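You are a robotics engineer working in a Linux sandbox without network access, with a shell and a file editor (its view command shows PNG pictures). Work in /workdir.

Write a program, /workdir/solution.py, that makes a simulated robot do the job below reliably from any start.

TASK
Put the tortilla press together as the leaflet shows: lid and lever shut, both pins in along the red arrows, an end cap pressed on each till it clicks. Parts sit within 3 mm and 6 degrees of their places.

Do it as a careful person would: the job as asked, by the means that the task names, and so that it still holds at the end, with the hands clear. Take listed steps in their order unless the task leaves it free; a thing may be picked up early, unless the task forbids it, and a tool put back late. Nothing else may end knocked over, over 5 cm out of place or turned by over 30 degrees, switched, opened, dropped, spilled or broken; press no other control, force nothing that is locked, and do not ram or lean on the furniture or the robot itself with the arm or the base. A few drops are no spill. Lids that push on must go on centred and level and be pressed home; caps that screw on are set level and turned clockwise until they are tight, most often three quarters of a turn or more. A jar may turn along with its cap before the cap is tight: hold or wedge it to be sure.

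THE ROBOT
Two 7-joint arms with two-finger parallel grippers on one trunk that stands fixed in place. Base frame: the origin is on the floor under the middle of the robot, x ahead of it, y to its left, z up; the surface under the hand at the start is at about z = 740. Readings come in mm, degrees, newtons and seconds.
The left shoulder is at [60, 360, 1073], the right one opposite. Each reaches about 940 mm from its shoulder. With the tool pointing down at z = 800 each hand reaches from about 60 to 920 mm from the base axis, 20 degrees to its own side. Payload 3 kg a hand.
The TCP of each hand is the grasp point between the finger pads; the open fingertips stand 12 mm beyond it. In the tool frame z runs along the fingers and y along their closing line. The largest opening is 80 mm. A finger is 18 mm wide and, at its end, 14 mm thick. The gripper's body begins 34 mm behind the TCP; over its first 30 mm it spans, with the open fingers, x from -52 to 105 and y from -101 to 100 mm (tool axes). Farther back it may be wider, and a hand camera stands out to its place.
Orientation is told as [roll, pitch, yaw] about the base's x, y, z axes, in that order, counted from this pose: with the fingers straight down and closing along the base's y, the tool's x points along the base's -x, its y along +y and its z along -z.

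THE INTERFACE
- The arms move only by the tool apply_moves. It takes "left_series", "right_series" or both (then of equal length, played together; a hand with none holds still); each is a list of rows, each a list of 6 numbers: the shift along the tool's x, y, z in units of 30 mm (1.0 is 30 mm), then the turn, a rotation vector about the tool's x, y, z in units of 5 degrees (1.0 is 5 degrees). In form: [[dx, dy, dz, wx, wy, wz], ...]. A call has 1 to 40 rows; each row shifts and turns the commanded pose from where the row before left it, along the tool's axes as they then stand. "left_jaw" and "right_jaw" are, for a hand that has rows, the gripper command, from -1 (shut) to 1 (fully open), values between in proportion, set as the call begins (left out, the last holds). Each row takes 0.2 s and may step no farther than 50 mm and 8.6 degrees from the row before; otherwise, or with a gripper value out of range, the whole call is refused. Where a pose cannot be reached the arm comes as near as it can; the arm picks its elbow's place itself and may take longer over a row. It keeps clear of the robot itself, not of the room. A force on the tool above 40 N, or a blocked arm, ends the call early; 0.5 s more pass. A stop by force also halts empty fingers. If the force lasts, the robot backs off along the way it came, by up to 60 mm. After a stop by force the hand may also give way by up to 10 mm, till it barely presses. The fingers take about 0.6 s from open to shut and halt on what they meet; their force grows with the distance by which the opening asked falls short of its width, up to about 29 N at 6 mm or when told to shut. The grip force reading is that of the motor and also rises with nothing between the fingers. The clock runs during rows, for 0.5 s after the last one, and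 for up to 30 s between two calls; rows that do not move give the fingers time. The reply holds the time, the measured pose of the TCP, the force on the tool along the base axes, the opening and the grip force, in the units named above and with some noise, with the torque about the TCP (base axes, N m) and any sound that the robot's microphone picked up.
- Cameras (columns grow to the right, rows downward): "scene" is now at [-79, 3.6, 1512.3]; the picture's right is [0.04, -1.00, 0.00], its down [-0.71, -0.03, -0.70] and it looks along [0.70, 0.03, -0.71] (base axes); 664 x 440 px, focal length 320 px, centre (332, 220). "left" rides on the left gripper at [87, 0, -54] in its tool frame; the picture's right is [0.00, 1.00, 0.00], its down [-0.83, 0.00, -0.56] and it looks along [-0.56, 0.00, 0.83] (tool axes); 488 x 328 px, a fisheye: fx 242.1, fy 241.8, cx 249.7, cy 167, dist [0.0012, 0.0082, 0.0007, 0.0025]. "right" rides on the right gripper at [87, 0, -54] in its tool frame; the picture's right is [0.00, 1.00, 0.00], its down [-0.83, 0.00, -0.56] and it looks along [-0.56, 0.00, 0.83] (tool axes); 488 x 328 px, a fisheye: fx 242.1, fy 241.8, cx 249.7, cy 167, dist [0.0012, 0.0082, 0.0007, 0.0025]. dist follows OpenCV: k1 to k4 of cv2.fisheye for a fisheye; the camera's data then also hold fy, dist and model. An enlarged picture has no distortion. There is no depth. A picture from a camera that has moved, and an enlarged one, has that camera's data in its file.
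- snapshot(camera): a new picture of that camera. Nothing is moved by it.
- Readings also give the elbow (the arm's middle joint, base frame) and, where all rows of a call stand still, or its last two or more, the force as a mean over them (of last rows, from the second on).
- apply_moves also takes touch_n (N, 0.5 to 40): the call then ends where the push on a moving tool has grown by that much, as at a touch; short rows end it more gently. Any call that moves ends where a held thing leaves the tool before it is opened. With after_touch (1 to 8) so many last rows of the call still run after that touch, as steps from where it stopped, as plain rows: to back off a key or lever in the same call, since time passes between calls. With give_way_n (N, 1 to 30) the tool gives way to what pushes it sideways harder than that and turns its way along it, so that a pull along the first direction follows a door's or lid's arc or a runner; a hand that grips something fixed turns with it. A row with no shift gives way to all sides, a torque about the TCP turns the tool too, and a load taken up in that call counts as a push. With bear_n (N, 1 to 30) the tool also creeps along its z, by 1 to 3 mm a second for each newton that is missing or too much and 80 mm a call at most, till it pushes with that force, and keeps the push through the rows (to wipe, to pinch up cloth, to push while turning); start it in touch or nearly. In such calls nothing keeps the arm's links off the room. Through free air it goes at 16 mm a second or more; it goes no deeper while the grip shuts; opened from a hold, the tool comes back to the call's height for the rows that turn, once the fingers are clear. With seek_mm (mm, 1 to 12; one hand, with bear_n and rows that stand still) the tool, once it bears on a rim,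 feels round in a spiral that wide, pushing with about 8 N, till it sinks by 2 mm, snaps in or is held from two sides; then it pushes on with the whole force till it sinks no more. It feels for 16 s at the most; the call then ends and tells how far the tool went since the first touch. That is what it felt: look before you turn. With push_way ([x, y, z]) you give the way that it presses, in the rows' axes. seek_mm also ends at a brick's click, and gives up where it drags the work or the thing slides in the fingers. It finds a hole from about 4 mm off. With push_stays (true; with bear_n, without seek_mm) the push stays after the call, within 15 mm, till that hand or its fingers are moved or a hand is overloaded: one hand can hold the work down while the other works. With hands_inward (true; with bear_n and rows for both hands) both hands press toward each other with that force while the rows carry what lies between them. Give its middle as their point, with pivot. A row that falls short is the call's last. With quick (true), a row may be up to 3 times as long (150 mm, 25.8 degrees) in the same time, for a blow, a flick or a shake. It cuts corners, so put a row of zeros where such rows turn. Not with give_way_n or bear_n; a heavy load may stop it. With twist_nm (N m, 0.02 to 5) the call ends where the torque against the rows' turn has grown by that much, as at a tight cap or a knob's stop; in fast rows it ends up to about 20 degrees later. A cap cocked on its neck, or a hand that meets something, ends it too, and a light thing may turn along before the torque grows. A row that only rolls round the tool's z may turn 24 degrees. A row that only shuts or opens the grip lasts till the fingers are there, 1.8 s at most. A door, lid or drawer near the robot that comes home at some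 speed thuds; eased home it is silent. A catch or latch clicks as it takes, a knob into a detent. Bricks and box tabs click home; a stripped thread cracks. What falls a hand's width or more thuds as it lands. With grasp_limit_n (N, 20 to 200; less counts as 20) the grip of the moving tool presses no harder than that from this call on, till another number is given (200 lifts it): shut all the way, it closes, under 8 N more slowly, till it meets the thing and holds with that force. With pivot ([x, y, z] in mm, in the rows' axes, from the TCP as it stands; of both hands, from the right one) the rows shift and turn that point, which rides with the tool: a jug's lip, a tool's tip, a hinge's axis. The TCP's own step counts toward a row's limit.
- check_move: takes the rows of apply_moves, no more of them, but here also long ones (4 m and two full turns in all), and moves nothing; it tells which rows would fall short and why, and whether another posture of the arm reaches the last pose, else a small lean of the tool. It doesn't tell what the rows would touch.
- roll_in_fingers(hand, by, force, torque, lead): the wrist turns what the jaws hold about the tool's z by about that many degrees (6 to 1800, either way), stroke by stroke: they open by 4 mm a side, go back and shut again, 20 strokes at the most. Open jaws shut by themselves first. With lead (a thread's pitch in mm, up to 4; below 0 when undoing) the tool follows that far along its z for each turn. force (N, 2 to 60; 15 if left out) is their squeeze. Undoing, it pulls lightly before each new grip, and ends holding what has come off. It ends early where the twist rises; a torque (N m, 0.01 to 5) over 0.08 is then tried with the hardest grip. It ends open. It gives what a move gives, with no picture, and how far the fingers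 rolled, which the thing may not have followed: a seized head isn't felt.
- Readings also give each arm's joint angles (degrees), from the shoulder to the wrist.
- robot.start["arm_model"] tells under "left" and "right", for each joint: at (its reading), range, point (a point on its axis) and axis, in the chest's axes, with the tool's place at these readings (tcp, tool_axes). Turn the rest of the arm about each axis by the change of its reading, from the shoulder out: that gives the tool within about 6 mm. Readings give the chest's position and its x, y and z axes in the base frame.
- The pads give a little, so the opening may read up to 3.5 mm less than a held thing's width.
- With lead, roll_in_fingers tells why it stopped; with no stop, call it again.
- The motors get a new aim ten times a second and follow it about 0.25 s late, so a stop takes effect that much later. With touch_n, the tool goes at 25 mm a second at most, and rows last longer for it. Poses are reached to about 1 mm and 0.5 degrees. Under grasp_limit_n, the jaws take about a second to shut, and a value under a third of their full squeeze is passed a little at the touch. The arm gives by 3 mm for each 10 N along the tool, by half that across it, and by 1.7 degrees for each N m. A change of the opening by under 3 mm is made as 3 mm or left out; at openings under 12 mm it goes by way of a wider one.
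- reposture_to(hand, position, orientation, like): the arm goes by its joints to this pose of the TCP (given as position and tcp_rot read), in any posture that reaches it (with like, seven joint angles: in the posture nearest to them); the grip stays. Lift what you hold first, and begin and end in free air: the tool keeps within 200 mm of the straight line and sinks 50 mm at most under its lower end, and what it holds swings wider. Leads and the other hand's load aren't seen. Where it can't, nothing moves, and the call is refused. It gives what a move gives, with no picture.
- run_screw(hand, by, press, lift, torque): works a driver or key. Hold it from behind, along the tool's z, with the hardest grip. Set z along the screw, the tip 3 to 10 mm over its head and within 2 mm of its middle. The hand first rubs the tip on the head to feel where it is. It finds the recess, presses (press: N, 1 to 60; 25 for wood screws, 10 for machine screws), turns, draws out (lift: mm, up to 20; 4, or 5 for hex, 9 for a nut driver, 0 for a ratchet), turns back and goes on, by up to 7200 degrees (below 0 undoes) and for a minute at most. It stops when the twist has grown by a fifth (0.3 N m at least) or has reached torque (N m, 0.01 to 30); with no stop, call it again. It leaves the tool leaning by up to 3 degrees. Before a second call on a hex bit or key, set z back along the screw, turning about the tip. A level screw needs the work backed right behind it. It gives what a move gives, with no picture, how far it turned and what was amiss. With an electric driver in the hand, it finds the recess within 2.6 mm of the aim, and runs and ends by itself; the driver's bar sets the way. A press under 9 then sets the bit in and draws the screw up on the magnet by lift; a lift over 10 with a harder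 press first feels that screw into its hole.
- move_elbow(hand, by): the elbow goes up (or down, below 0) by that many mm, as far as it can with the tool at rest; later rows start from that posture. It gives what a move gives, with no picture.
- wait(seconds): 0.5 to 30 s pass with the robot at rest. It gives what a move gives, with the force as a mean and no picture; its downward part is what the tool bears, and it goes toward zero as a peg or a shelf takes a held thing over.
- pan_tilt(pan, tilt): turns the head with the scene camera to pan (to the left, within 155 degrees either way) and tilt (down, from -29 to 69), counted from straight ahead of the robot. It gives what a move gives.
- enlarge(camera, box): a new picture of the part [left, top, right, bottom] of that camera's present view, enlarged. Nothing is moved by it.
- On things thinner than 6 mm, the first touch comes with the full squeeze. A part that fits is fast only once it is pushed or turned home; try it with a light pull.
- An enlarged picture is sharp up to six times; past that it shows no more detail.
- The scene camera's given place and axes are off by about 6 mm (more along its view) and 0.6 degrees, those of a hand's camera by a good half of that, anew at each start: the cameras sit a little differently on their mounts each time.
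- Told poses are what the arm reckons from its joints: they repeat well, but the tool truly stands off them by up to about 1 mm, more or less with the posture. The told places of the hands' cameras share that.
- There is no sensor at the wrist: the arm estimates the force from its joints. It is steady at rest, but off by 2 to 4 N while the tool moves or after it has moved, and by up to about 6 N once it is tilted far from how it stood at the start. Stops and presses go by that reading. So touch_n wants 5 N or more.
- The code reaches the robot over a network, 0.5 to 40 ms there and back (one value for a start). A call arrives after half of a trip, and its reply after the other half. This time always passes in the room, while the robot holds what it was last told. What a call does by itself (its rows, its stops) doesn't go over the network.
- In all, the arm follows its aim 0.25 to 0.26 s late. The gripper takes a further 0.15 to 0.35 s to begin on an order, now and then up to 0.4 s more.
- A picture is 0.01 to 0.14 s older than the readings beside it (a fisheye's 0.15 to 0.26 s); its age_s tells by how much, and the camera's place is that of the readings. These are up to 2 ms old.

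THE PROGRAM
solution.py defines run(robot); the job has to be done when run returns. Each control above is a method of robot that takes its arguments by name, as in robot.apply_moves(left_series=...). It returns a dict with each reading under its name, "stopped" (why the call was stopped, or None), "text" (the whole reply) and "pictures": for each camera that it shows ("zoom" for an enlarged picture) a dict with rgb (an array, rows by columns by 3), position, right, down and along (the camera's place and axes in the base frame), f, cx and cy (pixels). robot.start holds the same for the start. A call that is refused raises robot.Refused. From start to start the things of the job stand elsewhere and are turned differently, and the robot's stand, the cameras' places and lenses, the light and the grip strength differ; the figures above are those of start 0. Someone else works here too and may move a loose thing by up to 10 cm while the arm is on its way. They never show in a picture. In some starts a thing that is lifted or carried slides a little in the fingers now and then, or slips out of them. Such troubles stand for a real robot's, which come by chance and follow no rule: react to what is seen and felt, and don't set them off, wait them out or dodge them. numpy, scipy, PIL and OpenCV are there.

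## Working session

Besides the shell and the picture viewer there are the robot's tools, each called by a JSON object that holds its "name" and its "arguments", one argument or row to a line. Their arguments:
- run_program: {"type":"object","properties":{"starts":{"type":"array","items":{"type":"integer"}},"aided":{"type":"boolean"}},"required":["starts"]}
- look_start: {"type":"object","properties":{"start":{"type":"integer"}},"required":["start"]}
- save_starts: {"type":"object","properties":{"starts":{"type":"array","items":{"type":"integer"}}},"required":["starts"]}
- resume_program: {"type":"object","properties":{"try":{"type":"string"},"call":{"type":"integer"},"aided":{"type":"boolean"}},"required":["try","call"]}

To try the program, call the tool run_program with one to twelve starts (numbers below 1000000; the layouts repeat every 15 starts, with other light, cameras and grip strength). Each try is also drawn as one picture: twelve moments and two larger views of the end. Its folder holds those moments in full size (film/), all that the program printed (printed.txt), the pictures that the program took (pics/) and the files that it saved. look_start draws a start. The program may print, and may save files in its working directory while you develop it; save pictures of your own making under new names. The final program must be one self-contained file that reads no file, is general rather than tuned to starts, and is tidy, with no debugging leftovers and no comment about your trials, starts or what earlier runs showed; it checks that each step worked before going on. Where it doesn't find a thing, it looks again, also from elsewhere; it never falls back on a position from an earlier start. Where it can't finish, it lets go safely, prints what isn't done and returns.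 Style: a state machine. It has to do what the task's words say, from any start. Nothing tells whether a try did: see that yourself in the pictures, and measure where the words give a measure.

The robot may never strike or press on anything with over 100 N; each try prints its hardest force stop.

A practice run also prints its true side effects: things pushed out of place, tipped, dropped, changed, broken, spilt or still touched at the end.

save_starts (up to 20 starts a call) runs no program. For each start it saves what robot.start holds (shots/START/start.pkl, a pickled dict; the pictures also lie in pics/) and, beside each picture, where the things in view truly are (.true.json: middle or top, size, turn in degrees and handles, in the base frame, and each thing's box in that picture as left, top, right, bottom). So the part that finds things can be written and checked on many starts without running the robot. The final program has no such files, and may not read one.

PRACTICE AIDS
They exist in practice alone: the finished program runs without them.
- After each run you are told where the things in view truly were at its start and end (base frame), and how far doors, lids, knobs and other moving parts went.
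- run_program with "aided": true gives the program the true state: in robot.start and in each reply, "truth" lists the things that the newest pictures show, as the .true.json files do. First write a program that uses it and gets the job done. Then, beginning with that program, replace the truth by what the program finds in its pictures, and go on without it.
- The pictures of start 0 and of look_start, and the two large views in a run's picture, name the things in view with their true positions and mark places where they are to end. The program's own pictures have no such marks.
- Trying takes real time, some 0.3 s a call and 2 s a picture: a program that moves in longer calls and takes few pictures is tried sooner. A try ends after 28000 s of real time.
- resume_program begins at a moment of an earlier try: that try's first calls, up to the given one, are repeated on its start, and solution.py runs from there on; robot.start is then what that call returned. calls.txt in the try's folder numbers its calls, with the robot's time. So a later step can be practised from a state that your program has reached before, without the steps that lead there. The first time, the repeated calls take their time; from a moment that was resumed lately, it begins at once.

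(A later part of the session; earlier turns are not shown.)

```bash
cd /workdir && ls && ls runs && cat runs/015_start0/log.txt | tail -n 120
```

```text
data
exp
log.txt
pics
runs
shots
solution.py
src
start0
tools
v
002_start0
003_start0
004_start0
005_start0
006_start0
007_start0
008_start0
009_start0
009_start1
009_start2
009_start3
009_start4
009_start5
009_start6
009_start7
010_start10
010_start11
010_start12
010_start13
010_start14
010_start8
010_start9
011_start0
012_start0
013_start0
014_start6
015_start0
  430   ! {"left joints allow a turn about the tool's z of": [310.0, -50.0]}
  432   ! {"left joints allow a turn about the tool's z of": [310.0, -50.0]}
  434    fit v[46] CAP 0.69 123mm d(0.3,1.5)
  434   load (0.9, 0.2, 4.0 | 3.2, -0.4, 6.8)
  434    fit v[46] PRESS 0.76 421mm d(0.3,0.0)
  436   ! {"left joints allow a turn about the tool's z of": [310.0, -50.0]}
  438   ! {"left joints allow a turn about the tool's z of": [310.0, -50.0]}
  440   ! {"left joints allow a turn about the tool's z of": [310.0, -50.0]}
  442   ! {"left joints allow a turn about the tool's z of": [310.0, -50.0]}
  444    fit v[47] CAP 0.69 125mm d(0.5,0.5)
  444   load (0.9, -0.0, 3.5 | 3.7, -0.4, 6.7)
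  444    fit v[47] PRESS 0.75 376mm d(0.5,0.2)
  446   ! {"left joints allow a turn about the tool's z of": [310.0, -50.0]}
  447   ! {"left joints allow a turn about the tool's z of": [310.0, -50.0]}
  448   ! {"left joints allow a turn about the tool's z of": [310.0, -50.0]}
  449   ! {"left joints allow a turn about the tool's z of": [310.0, -50.0]}
  451    fit v[48] CAP 0.68 125mm d(0.7,0.3)
  451   load (1.0, 0.2, 4.2 | 3.4, -0.5, 6.9)
  451    fit v[48] PRESS 0.76 418mm d(0.3,0.2)
  454   ! {'stopped': "stopped in row 6 (left hand): the force on the tool changed by as much as was asked; the commanded pose now lies on the row's line, as far along as the tool got", "left joints allow a turn about the tool's z of": [310.0, -50.0], 'stopped in row 6 (left hand)': "the force on the tool changed by as much as was asked; the commanded pose now lies on the row's line, as far along as the tool got"}
  454   feel left (770.5, 81.7, 788.3 | 179.9, -31.5, -107.2) touch e [2.4 8.9 0.6] F [0.6 0.1 0.3]
  457   ! {"left joints allow a turn about the tool's z of": [310.0, -50.0]}
  457 >> Trouble: the cap does not go onto the pin.
  457 RECOVER done 2 call 260
  461   ! {"left joints allow a turn about the tool's z of": [310.0, -50.0]}
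  461   feel left (775.3, 104.5, 838.7 | -179.5, -31.2, -107.1)  e [-0.6  0.   0.7] F [ 0.16 -0.85  0.23]
  463   ! {"right joints allow a turn about the tool's z of": [210.0, -160.0]}
  463   jaws right 0.0 0.0
  467   ! {"right joints allow a turn about the tool's z of": [210.0, -170.0]}
  467   feel right (753.0, -8.1, 839.4 | 179.6, 24.7, -101.0)  e [ 0.2  0.5 -0.2] F [ 0.06 -0.51 -2.06]
  467 SURVEY done 2 call 263
  475   ! {"left joints allow a turn about the tool's z of": [190.0, -180.0]}
  482   ! {"right joints allow a turn about the tool's z of": [140.0, -230.0]}
  491 CALIBRATE done 2 call 273
  491 RESUME done 2 call 273
  499   ! {"right joints allow a turn about the tool's z of": [130.0, -240.0]}
  499   travel right (603.7, 18.1, 959.8 | -180.0, 0.0, -145.2) e [-2.1  0.9 -0.9]
  501    fit v[51] PRESS 0.72 1843mm d(0.5,0.1)
  501    fit v[51] PRESS 0.54 1879mm d(0.7,0.3)
  501    fit v[51] PRESS 0.72 1843mm d(0.1,0.0)
  501    fit v[51] PRESS 0.72 1843mm d(0.0,0.0)
  501   at base (666.0, 60.8, 740.5 | -0.0, 0.1, -100.0) truth-est [-1.  -0.9 -0.5]
  507   ! {"right joints allow a turn about the tool's z of": [140.0, -230.0]}
  507 PUT_CAP done 2 call 277
  516   ! {"left joints allow a turn about the tool's z of": [310.0, -50.0]}
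  516   travel left (775.1, 105.0, 824.8 | -180.0, -31.5, -106.9) e [-0.5 -0.1 -0.2]
  518    fit v[52] CAP 0.68 125mm d(3.3,3.7)
  518   load (0.6, -0.9, 1.1 | 4.1, -0.2, 3.2)
  518    fit v[52] PRESS 0.76 577mm d(0.6,0.7)
  520   ! {"right joints allow a turn about the tool's z of": [140.0, -230.0]}
  520   jaws right 0 0.0
  527   ! {"right joints allow a turn about the tool's z of": [210.0, -170.0]}
  527   travel right (746.4, -38.4, 839.0 | 180.0, 25.1, -100.7) e [ 0.8 -1.7 -1.3]
  528    fit v[53] PRESS 0.68 648mm d(2.2,0.4)
  533   ! {"right joints allow a turn about the tool's z of": [210.0, -160.0]}
  533   feel right (752.4, -13.3, 788.6 | 180.0, 25.1, -100.3)  e [0.1 1.3 0.6] F [-0.01 -1.02  1.61]
  535   ! {"right joints allow a turn about the tool's z of": [210.0, -160.0]}
  536   ! {"right joints allow a turn about the tool's z of": [210.0, -160.0]}
  537   ! {"right joints allow a turn about the tool's z of": [210.0, -160.0]}
  540   ! {"right joints allow a turn about the tool's z of": [210.0, -160.0]}
  542   ! {"right joints allow a turn about the tool's z of": [210.0, -160.0]}
  542   feel right (754.2, -3.4, 788.6 | 180.0, 25.1, -100.3)  e [ 0.4 -1.2  0.1] F [-0.7  -3.28  0.15]
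  548   ! {"left joints allow a turn about the tool's z of": [310.0, -50.0]}
  548   feel left (774.2, 101.4, 792.0 | 179.9, -30.9, -103.5)  e [ 0.4 -0.1  0.1] F [ 0.09 -0.95  0.1 ]
  550   ! {"left joints allow a turn about the tool's z of": [310.0, -50.0]}
  552   ! {"left joints allow a turn about the tool's z of": [310.0, -50.0]}
  554   ! {"left joints allow a turn about the tool's z of": [310.0, -50.0]}
  558   ! {"left joints allow a turn about the tool's z of": [310.0, -50.0]}
  561    fit v[54] CAP 0.64 128mm d(2.1,2.6)
  561   load (1.0, 0.1, 2.9 | 6.4, -0.3, 4.5)
  561    fit v[54] PRESS 0.76 413mm d(2.1,0.1)
  567   ! {"left joints allow a turn about the tool's z of": [310.0, -50.0]}
  570   ! {"left joints allow a turn about the tool's z of": [310.0, -50.0]}
  573   ! {"left joints allow a turn about the tool's z of": [310.0, -50.0]}
  576   ! {"left joints allow a turn about the tool's z of": [310.0, -50.0]}
  579    fit v[55] CAP 0.63 128mm d(0.7,0.6)
  579   load (1.0, 0.3, 3.6 | 6.9, -0.3, 4.6)
  579    fit v[55] PRESS 0.76 436mm d(0.5,0.1)
  583   ! {"left joints allow a turn about the tool's z of": [310.0, -50.0]}
  586   ! {"left joints allow a turn about the tool's z of": [310.0, -50.0]}
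  590   ! {"left joints allow a turn about the tool's z of": [310.0, -50.0]}
  594   ! {"left joints allow a turn about the tool's z of": [310.0, -40.0]}
  596    fit v[56] CAP 0.67 128mm d(0.2,1.1)
  596   load (1.0, 0.2, 3.4 | 5.9, -0.4, 4.9)
  596    fit v[56] PRESS 0.76 421mm d(0.2,0.1)
  598   ! {"left joints allow a turn about the tool's z of": [310.0, -50.0]}
  600   ! {"left joints allow a turn about the tool's z of": [310.0, -50.0]}
  603   ! {"left joints allow a turn about the tool's z of": [310.0, -50.0]}
  604   ! {"left joints allow a turn about the tool's z of": [310.0, -50.0]}
  607    fit v[57] CAP 0.61 127mm d(1.4,1.7)
  607   load (0.9, 0.9, 4.7 | 7.5, -0.4, 5.5)
  608    fit v[57] PRESS 0.74 437mm d(0.4,0.2)
  610   ! {"left joints allow a turn about the tool's z of": [310.0, -50.0]}
  612   ! {"left joints allow a turn about the tool's z of": [310.0, -50.0]}
  614   ! {"left joints allow a turn about the tool's z of": [310.0, -50.0]}
  616   ! {"left joints allow a turn about the tool's z of": [310.0, -50.0]}
  618    fit v[58] CAP 0.62 128mm d(0.1,1.9)
  618   load (0.9, 0.9, 4.7 | 9.3, -0.5, 5.9)
  618    fit v[58] PRESS 0.75 424mm d(0.2,0.1)
  618 >> Trouble: the cap could not be lined up.
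  618 GIVE_UP done 2 call 321
  626   ! {"left joints allow a turn about the tool's z of": [310.0, -40.0]}
  626   feel left (774.1, 101.7, 838.8 | 179.4, -27.2, -105.7)  e [-0.8 -1.3  0.1] F [ 0.99 -0.07 -0.16]
  629   ! {"right joints allow a turn about the tool's z of": [210.0, -160.0]}
  629   jaws right 0.0 0.0
  634   ! {"right joints allow a turn about the tool's z of": [210.0, -170.0]}
  634   feel right (754.5, -4.4, 838.6 | -179.9, 25.3, -100.4)  e [-0.4  0.4  0.3] F [ 0.75  0.54 -2.34]
  638   ! {"left joints allow a turn about the tool's z of": [280.0, -70.0]}
  638   travel left (784.6, 165.8, 800.7 | -175.0, -25.1, -128.0) e [1.  0.5 0. ]
  642   ! {'stopped': "stopped in row 13 (left hand): the force on the tool changed by as much as was asked; the commanded pose now lies on the row's line, as far along as the tool got", "left joints allow a turn about the tool's z of": [280.0, -70.0], 'stopped in row 13 (left hand)': "the force on the tool changed by as much as was asked; the commanded pose now lies on the row's line, as far along as the tool got"}
  642   feel left (784.6, 165.8, 751.7 | -175.0, -25.1, -128.0) touch e [ 0.4 -0.7  8. ] F [ 0.7 -1.5  1. ]
  645   ! {"left joints allow a turn about the tool's z of": [280.0, -70.0]}
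  645   jaws left 30 29.8
  646   ! {"left joints allow a turn about the tool's z of": [280.0, -70.0]}
  648   ! {"left joints allow a turn about the tool's z of": [280.0, -70.0]}
  648 FINISH done 2 call 329
  651   ! {"left joints allow a turn about the tool's z of": [190.0, -180.0]}
  655   ! {"right joints allow a turn about the tool's z of": [140.0, -230.0]}
  655 >> Not done: cap of the lid, lever, pin of the lever, cap of the lever.
  656 END calls 331
```

```bash
cd /workdir && wc -l src/*.py && cat src/00_head.py src/10_geom.py src/20_shapes.py
```

```text
    9 src/00_head.py
   95 src/10_geom.py
  227 src/20_shapes.py
  254 src/30_vision.py
  241 src/40_world.py
  226 src/50_arm.py
  226 src/60_plan.py
  232 src/70_skills.py
  354 src/80_job.py
 1864 total
import functools
import itertools
import math

import cv2
import numpy as np
from scipy.spatial import ConvexHull
from scipy.spatial.transform import Rotation

# ---------------------------------------------------------------- geometry

EX, EY, EZ = np.eye(3)
DOWN = np.diag([-1.0, 1.0, -1.0])       # tool axes with the fingers straight down


def unit(v):
    v = np.asarray(v, float)
    return v / np.maximum(np.linalg.norm(v, axis=-1, keepdims=True), 1e-12)


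def norm(v):
    return float(np.linalg.norm(v))


def wrap(angle):
    return (angle + 180.0) % 360.0 - 180.0


def turn(vector):
    """Rotation matrix of a rotation vector in degrees."""
    return cv2.Rodrigues(np.radians(np.asarray(vector, float)))[0]


def turn_vector(R):
    return np.degrees(Rotation.from_matrix(R).as_rotvec())


def rx(angle):
    return turn(EX * angle)


def ry(angle):
    return turn(EY * angle)


def rz(angle):
    return turn(EZ * angle)


def angle_between(a, b):
    return math.degrees(math.acos(np.clip(unit(a) @ unit(b), -1, 1)))


def heading(v):
    return math.degrees(math.atan2(v[1], v[0]))


class Pose:
    """A rigid transform; `a @ b` chains two, `a(points)` maps points."""

    def __init__(self, p=(0, 0, 0), R=None):
        self.p = np.array(p, float)
        self.R = np.eye(3) if R is None else np.array(R, float)

    def __matmul__(self, other):
        return Pose(self.R @ other.p + self.p, self.R @ other.R)

    def __call__(self, points):
        return np.asarray(points, float) @ self.R.T + self.p

    def __repr__(self):
        angles = Rotation.from_matrix(self.R).as_euler("xyz", degrees=True)
        return "(%.1f, %.1f, %.1f | %.1f, %.1f, %.1f)" % (*self.p, *angles)

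    @property
    def inv(self):
        return Pose(-self.R.T @ self.p, self.R.T)

    @property
    def yaw(self):
        return heading(self.R[:, 1]) - 90.0

    def shifted(self, by):
        return Pose(self.p + by, self.R)

    def nudged(self, step):
        """Shifted by step[:3] (mm) and turned about its origin by step[3:] (degrees), in the outer axes."""
        return Pose(self.p + step[:3], turn(step[3:]) @ self.R)

    def gap(self, other):
        """Distance (mm) and angle (degrees) to another pose."""
        return norm(other.p - self.p), norm(turn_vector(self.R.T @ other.R))

    def toward(self, other, part):
        return Pose(self.p + part * (other.p - self.p), self.R @ turn(part * turn_vector(self.R.T @ other.R)))


def frame_along(z, x_hint=EX):
    """Axes with the given z, and x as near to the hint as can be."""
    z = unit(z)
    if abs(z @ unit(x_hint)) > 0.99:
        x_hint = EY if abs(z[1]) < 0.7 else EZ
    y = unit(np.cross(z, x_hint))
    return np.column_stack([np.cross(y, z), y, z])


# ---------------------------------------------------------------- shapes

def spread(a, b, spacing):
    """Points along a line, about `spacing` apart."""
    count = max(1, round(norm(b - a) / spacing))
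    return a + ((np.arange(count) + 0.5) / count)[:, None] * (b - a)


def thinned(points, spacing):
    """Indices of one point per cube of that size."""
    return np.unique(np.floor(points / spacing).astype(int), axis=0, return_index=True)[1]


def circle(centre, axis, radius, sides=24):
    angles = np.arange(sides) * 2 * np.pi / sides
    return centre + radius * np.column_stack([np.cos(angles), np.sin(angles)]) @ frame_along(axis)[:, :2].T


class Solid:
    """The convex hull of some corners."""

    def __init__(self, corners, red=False):
        self.corners = np.array(corners, float)
        self.red = red
        self.hull = ConvexHull(self.corners)
        self.planes = np.unique(self.hull.equations.round(6) + 0.0, axis=0)

    def edges(self):
        """Both ends of each edge, with the normals of the two faces that meet there."""
        faces, normals = self.hull.simplices, self.hull.equations[:, :3]
        for i, neighbours in enumerate(self.hull.neighbors):
            for k, j in enumerate(neighbours):
                if i < j and normals[i] @ normals[j] < 0.99999:
                    a, b = self.corners[np.delete(faces[i], k)]
                    yield a, b, normals[i], normals[j]

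    def skin(self, spacing):
        triangles = self.corners[self.hull.simplices]
        sides = triangles[:, 1:] - triangles[:, :1]
        areas = np.linalg.norm(np.cross(sides[:, 0], sides[:, 1]), axis=1) / 2
        chosen = np.repeat(triangles, np.ceil(4 * areas / spacing ** 2).astype(int), axis=0)
        shares = np.random.default_rng(0).dirichlet(np.ones(3), len(chosen))
        return np.vstack([self.corners, np.einsum("nk,nkj->nj", shares, chosen)])


def box(xs, ys, zs):
    return Solid(list(itertools.product(xs, ys, zs)))


def rod(start, axis, profile, red=False, sides=24):
    """A round piece; the profile lists (distance along the axis, radius)."""
    axis = unit(axis)
    return Solid(np.vstack([circle(start + far * axis, axis, radius, sides) for far, radius in profile]), red)


def mark(corners, normal):
    """A closed line that shows on a flat face."""
    corners = np.array(corners, float)
    return [(a, b, normal) for a, b in zip(corners, np.roll(corners, 1, axis=0))]


def bore(centre, normal, radius=4.4):
    return mark(circle(np.array(centre, float), normal, radius, 12), normal)


class Shape:
    """A thing made of convex solids: tells its outline, what it hides and how far points are from it."""

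    CREASE = 0.3        # weight of an edge between two visible faces, against 1 for a silhouette

    def __init__(self, solids, marks=(), spacing=3.0):
        self.solids, self.marks, self.spacing = solids, marks, spacing
        self.planes = np.vstack([solid.planes for solid in solids])
        self.firsts = np.cumsum([0] + [len(solid.planes) for solid in solids[:-1]])
        self.corners = np.vstack([solid.corners for solid in solids])
        self.low, self.high = self.corners.min(0), self.corners.max(0)
        self.middle = (self.low + self.high) / 2
        self.radius = np.linalg.norm(self.corners - self.middle, axis=1).max()

    def joined(self, other, pose):
        """This shape with another one fixed to it at a pose."""
        solids = [Solid(pose(solid.corners), solid.red) for solid in other.solids]
        marks = [(pose(a), pose(b), pose.R @ normal) for a, b, normal in other.marks]
        return Shape(self.solids + solids, [*self.marks, *marks], min(self.spacing, 2.0))

    def distances(self, points):
        """For each point and solid a lower bound of the distance, below zero inside."""
        return np.maximum.reduceat(points @ self.planes[:, :3].T + self.planes[:, 3], self.firsts, axis=1)

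    def hides(self, points, eye):
        room = -(points @ self.planes[:, :3].T + self.planes[:, 3] + 0.25)
        rate = (eye - points) @ self.planes[:, :3].T
        part = room / np.where(np.abs(rate) < 1e-9, 1e-9, rate)
        enters = np.maximum.reduceat(np.where(rate <= -1e-9, part, 0), self.firsts, axis=1)
        leaves = np.minimum.reduceat(np.where(rate > -1e-9, part, 1), self.firsts, axis=1)
        return ((np.maximum(enters, 0) < leaves) & (leaves < 1)).any(1)

    def skin(self):
        """Points on the surface, and which of them are red."""
        parts = [solid.skin(1.5 * self.spacing) for solid in self.solids]
        points = np.vstack(parts)
        red = np.repeat([solid.red for solid in self.solids], [len(part) for part in parts])
        outer = np.flatnonzero(self.distances(points).min(1) > -0.2)
        keep = outer[thinned(points[outer], 1.5 * self.spacing)]
        return points[keep], red[keep]

    def edges(self):
        """Rows of point, direction, two face normals, and the weight when both faces show."""
        rows = [np.r_[p, unit(b - a), n, n, 1.0] for a, b, n in self.marks for p in spread(a, b, self.spacing)]
        for k, solid in enumerate(self.solids):
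            for a, b, n, m in solid.edges():
                points = spread(a, b, self.spacing)
                sharp = n @ m < 0.8
                over_n, over_m, outside = (
                    (np.delete(self.distances(points + 0.8 * unit(way)), k, axis=1) < 0).any(1)
                    for way in (n - m, m - n, n + m))
                for p, on_n, on_m, out in zip(points, over_n, over_m, outside):
                    if not (on_n or on_m or out):
                        rows.append(np.r_[p, unit(b - a), n, m, self.CREASE * sharp])
                    elif sharp and out and on_n != on_m:
                        face = m if on_n else n
                        rows.append(np.r_[p, unit(b - a), face, face, self.CREASE])
        return np.array(rows)

    def outline(self, eye):
        """Points, directions and weights of the edges that show from the eye."""
        rows = self.edges
        sight = eye - rows[:, :3]
        first, second = (sight * rows[:, 6:9]).sum(1) > 0, (sight * rows[:, 9:12]).sum(1) > 0
        weights = np.where(first & second, rows[:, 12], first | second)
        shown = np.flatnonzero(weights > 0)
        shown = shown[~self.hides(rows[shown, :3], eye)]
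        return rows[shown, :3], rows[shown, 3:6], weights[shown]


# The press. Base: origin on the table under the disc, y toward the low ears, red arrows on the +x side.
# Lid: origin under its disc, y toward its knuckle. Lever: origin in its knuckle, y toward the handle.
# Pin: origin in its head, y toward the tip. Cap: origin in its middle, y toward its mouth.

LOW_BORE = np.array([0.0, 98.0, 43.0])
TALL_BORE = np.array([0.0, -100.4, 61.0])
EAR_OUT = 24.0
PLATE_TOP = 28.0
PIN_TIP = 67.0
FEET = np.array([[-48, -48, 0], [48, -48, 0], [-48, 48, 0], [48, 48, 0], [0, -100, 0]], float)
HANDLE_START = np.array([0.0, 140.5, 3.0])
HANDLE_WAY = unit([0.0, 70.2, 14.0])


def knuckle(centre):
    return rod(centre, EX, [(-13, 11), (13, 11)]), bore(centre + 13 * EX, EX) + bore(centre - 13 * EX, -EX)


def base_shape():
    solids = [rod(0 * EZ, EZ, [(21, 80), (PLATE_TOP, 80)], sides=96), box((-46, 46), (-113, 111), (20.5, 27.3))]
    solids += [rod(foot, EZ, [(0, 8), (21, 10)], sides=12) for foot in FEET]
    marks = []
    for hole in (LOW_BORE, TALL_BORE):
        for side in (EX, -EX):
            solids += [rod(hole, side, [(14, 11), (EAR_OUT, 11)]),
                       box((14 * side[0], EAR_OUT * side[0]), (hole[1] - 9.3, hole[1] + 9.3), (27.3, hole[2]))]
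            marks += bore(hole + 14 * side, -side) + bore(hole + EAR_OUT * side, side)
        arrow = [(27, 0), (36, 6), (36, 2), (45, 2), (45, -2), (36, -2), (36, -6)]
        marks += mark([(x, hole[1] + y, 27.4) for x, y in arrow], EZ)
    return Shape(solids, marks)


def lid_shape():
    hinge, marks = knuckle(LOW_BORE - PLATE_TOP * EZ)
    disc = rod(0 * EZ, EZ, [(0, 80), (4, 80)], sides=96)
    return Shape([disc, box((-6.6, 6.6), (-62, 91), (4, 25.7)), hinge], marks)


def lever_shape():
    hinge, marks = knuckle(np.zeros(3))
    handle = rod(HANDLE_START, HANDLE_WAY, [(0, 8.2), (71.6, 8.2)], red=True)
    return Shape([hinge, box((-6.8, 6.8), (8, 143), (-6.8, 6.8)), handle], marks, spacing=2.0)


def rest_shape(width, length, posts):
    return Shape([box((-width / 2, width / 2), (-length / 2, length / 2), (0, 8))] + posts)


@functools.lru_cache(maxsize=None)
def fingers_shape(opening):
    """The fingers in tool axes, at an opening in mm."""
    solids = []
    for side in (1, -1):
        solids.append(box((-9, 9), (side * opening / 2, side * (opening / 2 + 14.5)), (-6, 12)))
        solids.append(Solid([(x, side * (opening / 2 + y), z) for x in (-10.5, 10.5)
                             for y, z in ((10, -6), (15, -6), (27, -24), (27, -36), (14, -36))]))
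    return Shape(solids)


def pads_shape(opening):
    """The lines of the finger pads that a hand's camera sees, and by which it is calibrated."""
    lines = [((8, 1, 10.15), (8, 13, 10.15)), ((9, 9.8, -5), (9, 9.8, 8)), ((9, 14.75, -4), (9, 14.75, 8)),
             ((8, 8.5, -6), (-8, 8.5, -6)), ((-8.9, 0.5, -6), (-8.9, 7.5, -6)), ((9, 0.5, -6), (9, 9.5, -6)),
             ((9, 0, -6), (3.5, 0, -6))]
    marks = [(*((np.array(line) + (opening / 2 - 0.2) * EY) * [1, side, 1]), unit([1, 0, -1]))
             for line in lines for side in (1, -1)]
    return Shape([box((-1, 1), (-1, 1), (-201, -199))], marks, spacing=0.7)


PALM = Shape([Solid([(x * wide, y * long, z) for x in (-1, 1) for y in (-1, 1)
                     for wide, long, z in ((18, 96, -34), (22, 101, -42), (30, 101, -112))]),
              box((-53, -22), (-16, 16), (-87, -43)),
              Solid([(x, y, z) for y in (-14, 14) for x, z in ((97, -46), (111, -66), (90, -80), (76, -61))]),
              rod(np.array([84.0, 0, -70]), [-54, 0, -26], [(0, 6), (60, 6)], sides=4),
              rod(-122 * EZ, EY, [(40, 10), (101, 10)], sides=4),
              rod(-130 * EZ, -EX - EY, [(40, 26), (88, 20)], sides=6),
              rod(0 * EZ, -EZ, [(108, 46), (260, 46)], sides=8)], spacing=4.0)
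BASE = base_shape()
LID = lid_shape()
LEVER = lever_shape()
PIN = Shape([rod(0 * EY, EY, [(-6, 8), (-5, 9), (6, 9)]), rod(0 * EY, EY, [(6, 4), (60, 4), (PIN_TIP, 1.5)])],
            spacing=1.5)
CAP = Shape([rod(0 * EY, EY, [(-8, 7.5), (-6.5, 9), (8, 9)], red=True)], bore(8 * EY, EY, 5.9), spacing=1.5)
PIN_REST = rest_shape(120, 90, [box((x - 7, x + 7), (y - 3, y + 3), (8, 29)) for x in (-35, 35) for y in (-18, 22)])
CAP_REST = rest_shape(120, 60, [box((x - 9.5, x + 9.5), (-9.5, 9.5), (8, 22)) for x in (-30, 30)])
LEVER_REST = rest_shape(70, 200, [box((-11, 11), (y - 3.5, y + 3.5), (8, 22)) for y in (-15, 65)])
LEAFLET = Shape([Solid([(x, y, z) for y in (-210, 210) for x, z in ((-96, 0), (96, 0), (0, 265))])], spacing=10.0)
TABLE = Shape([box((0, 900), (-600, 600), (-30, 0))], spacing=15.0)
```

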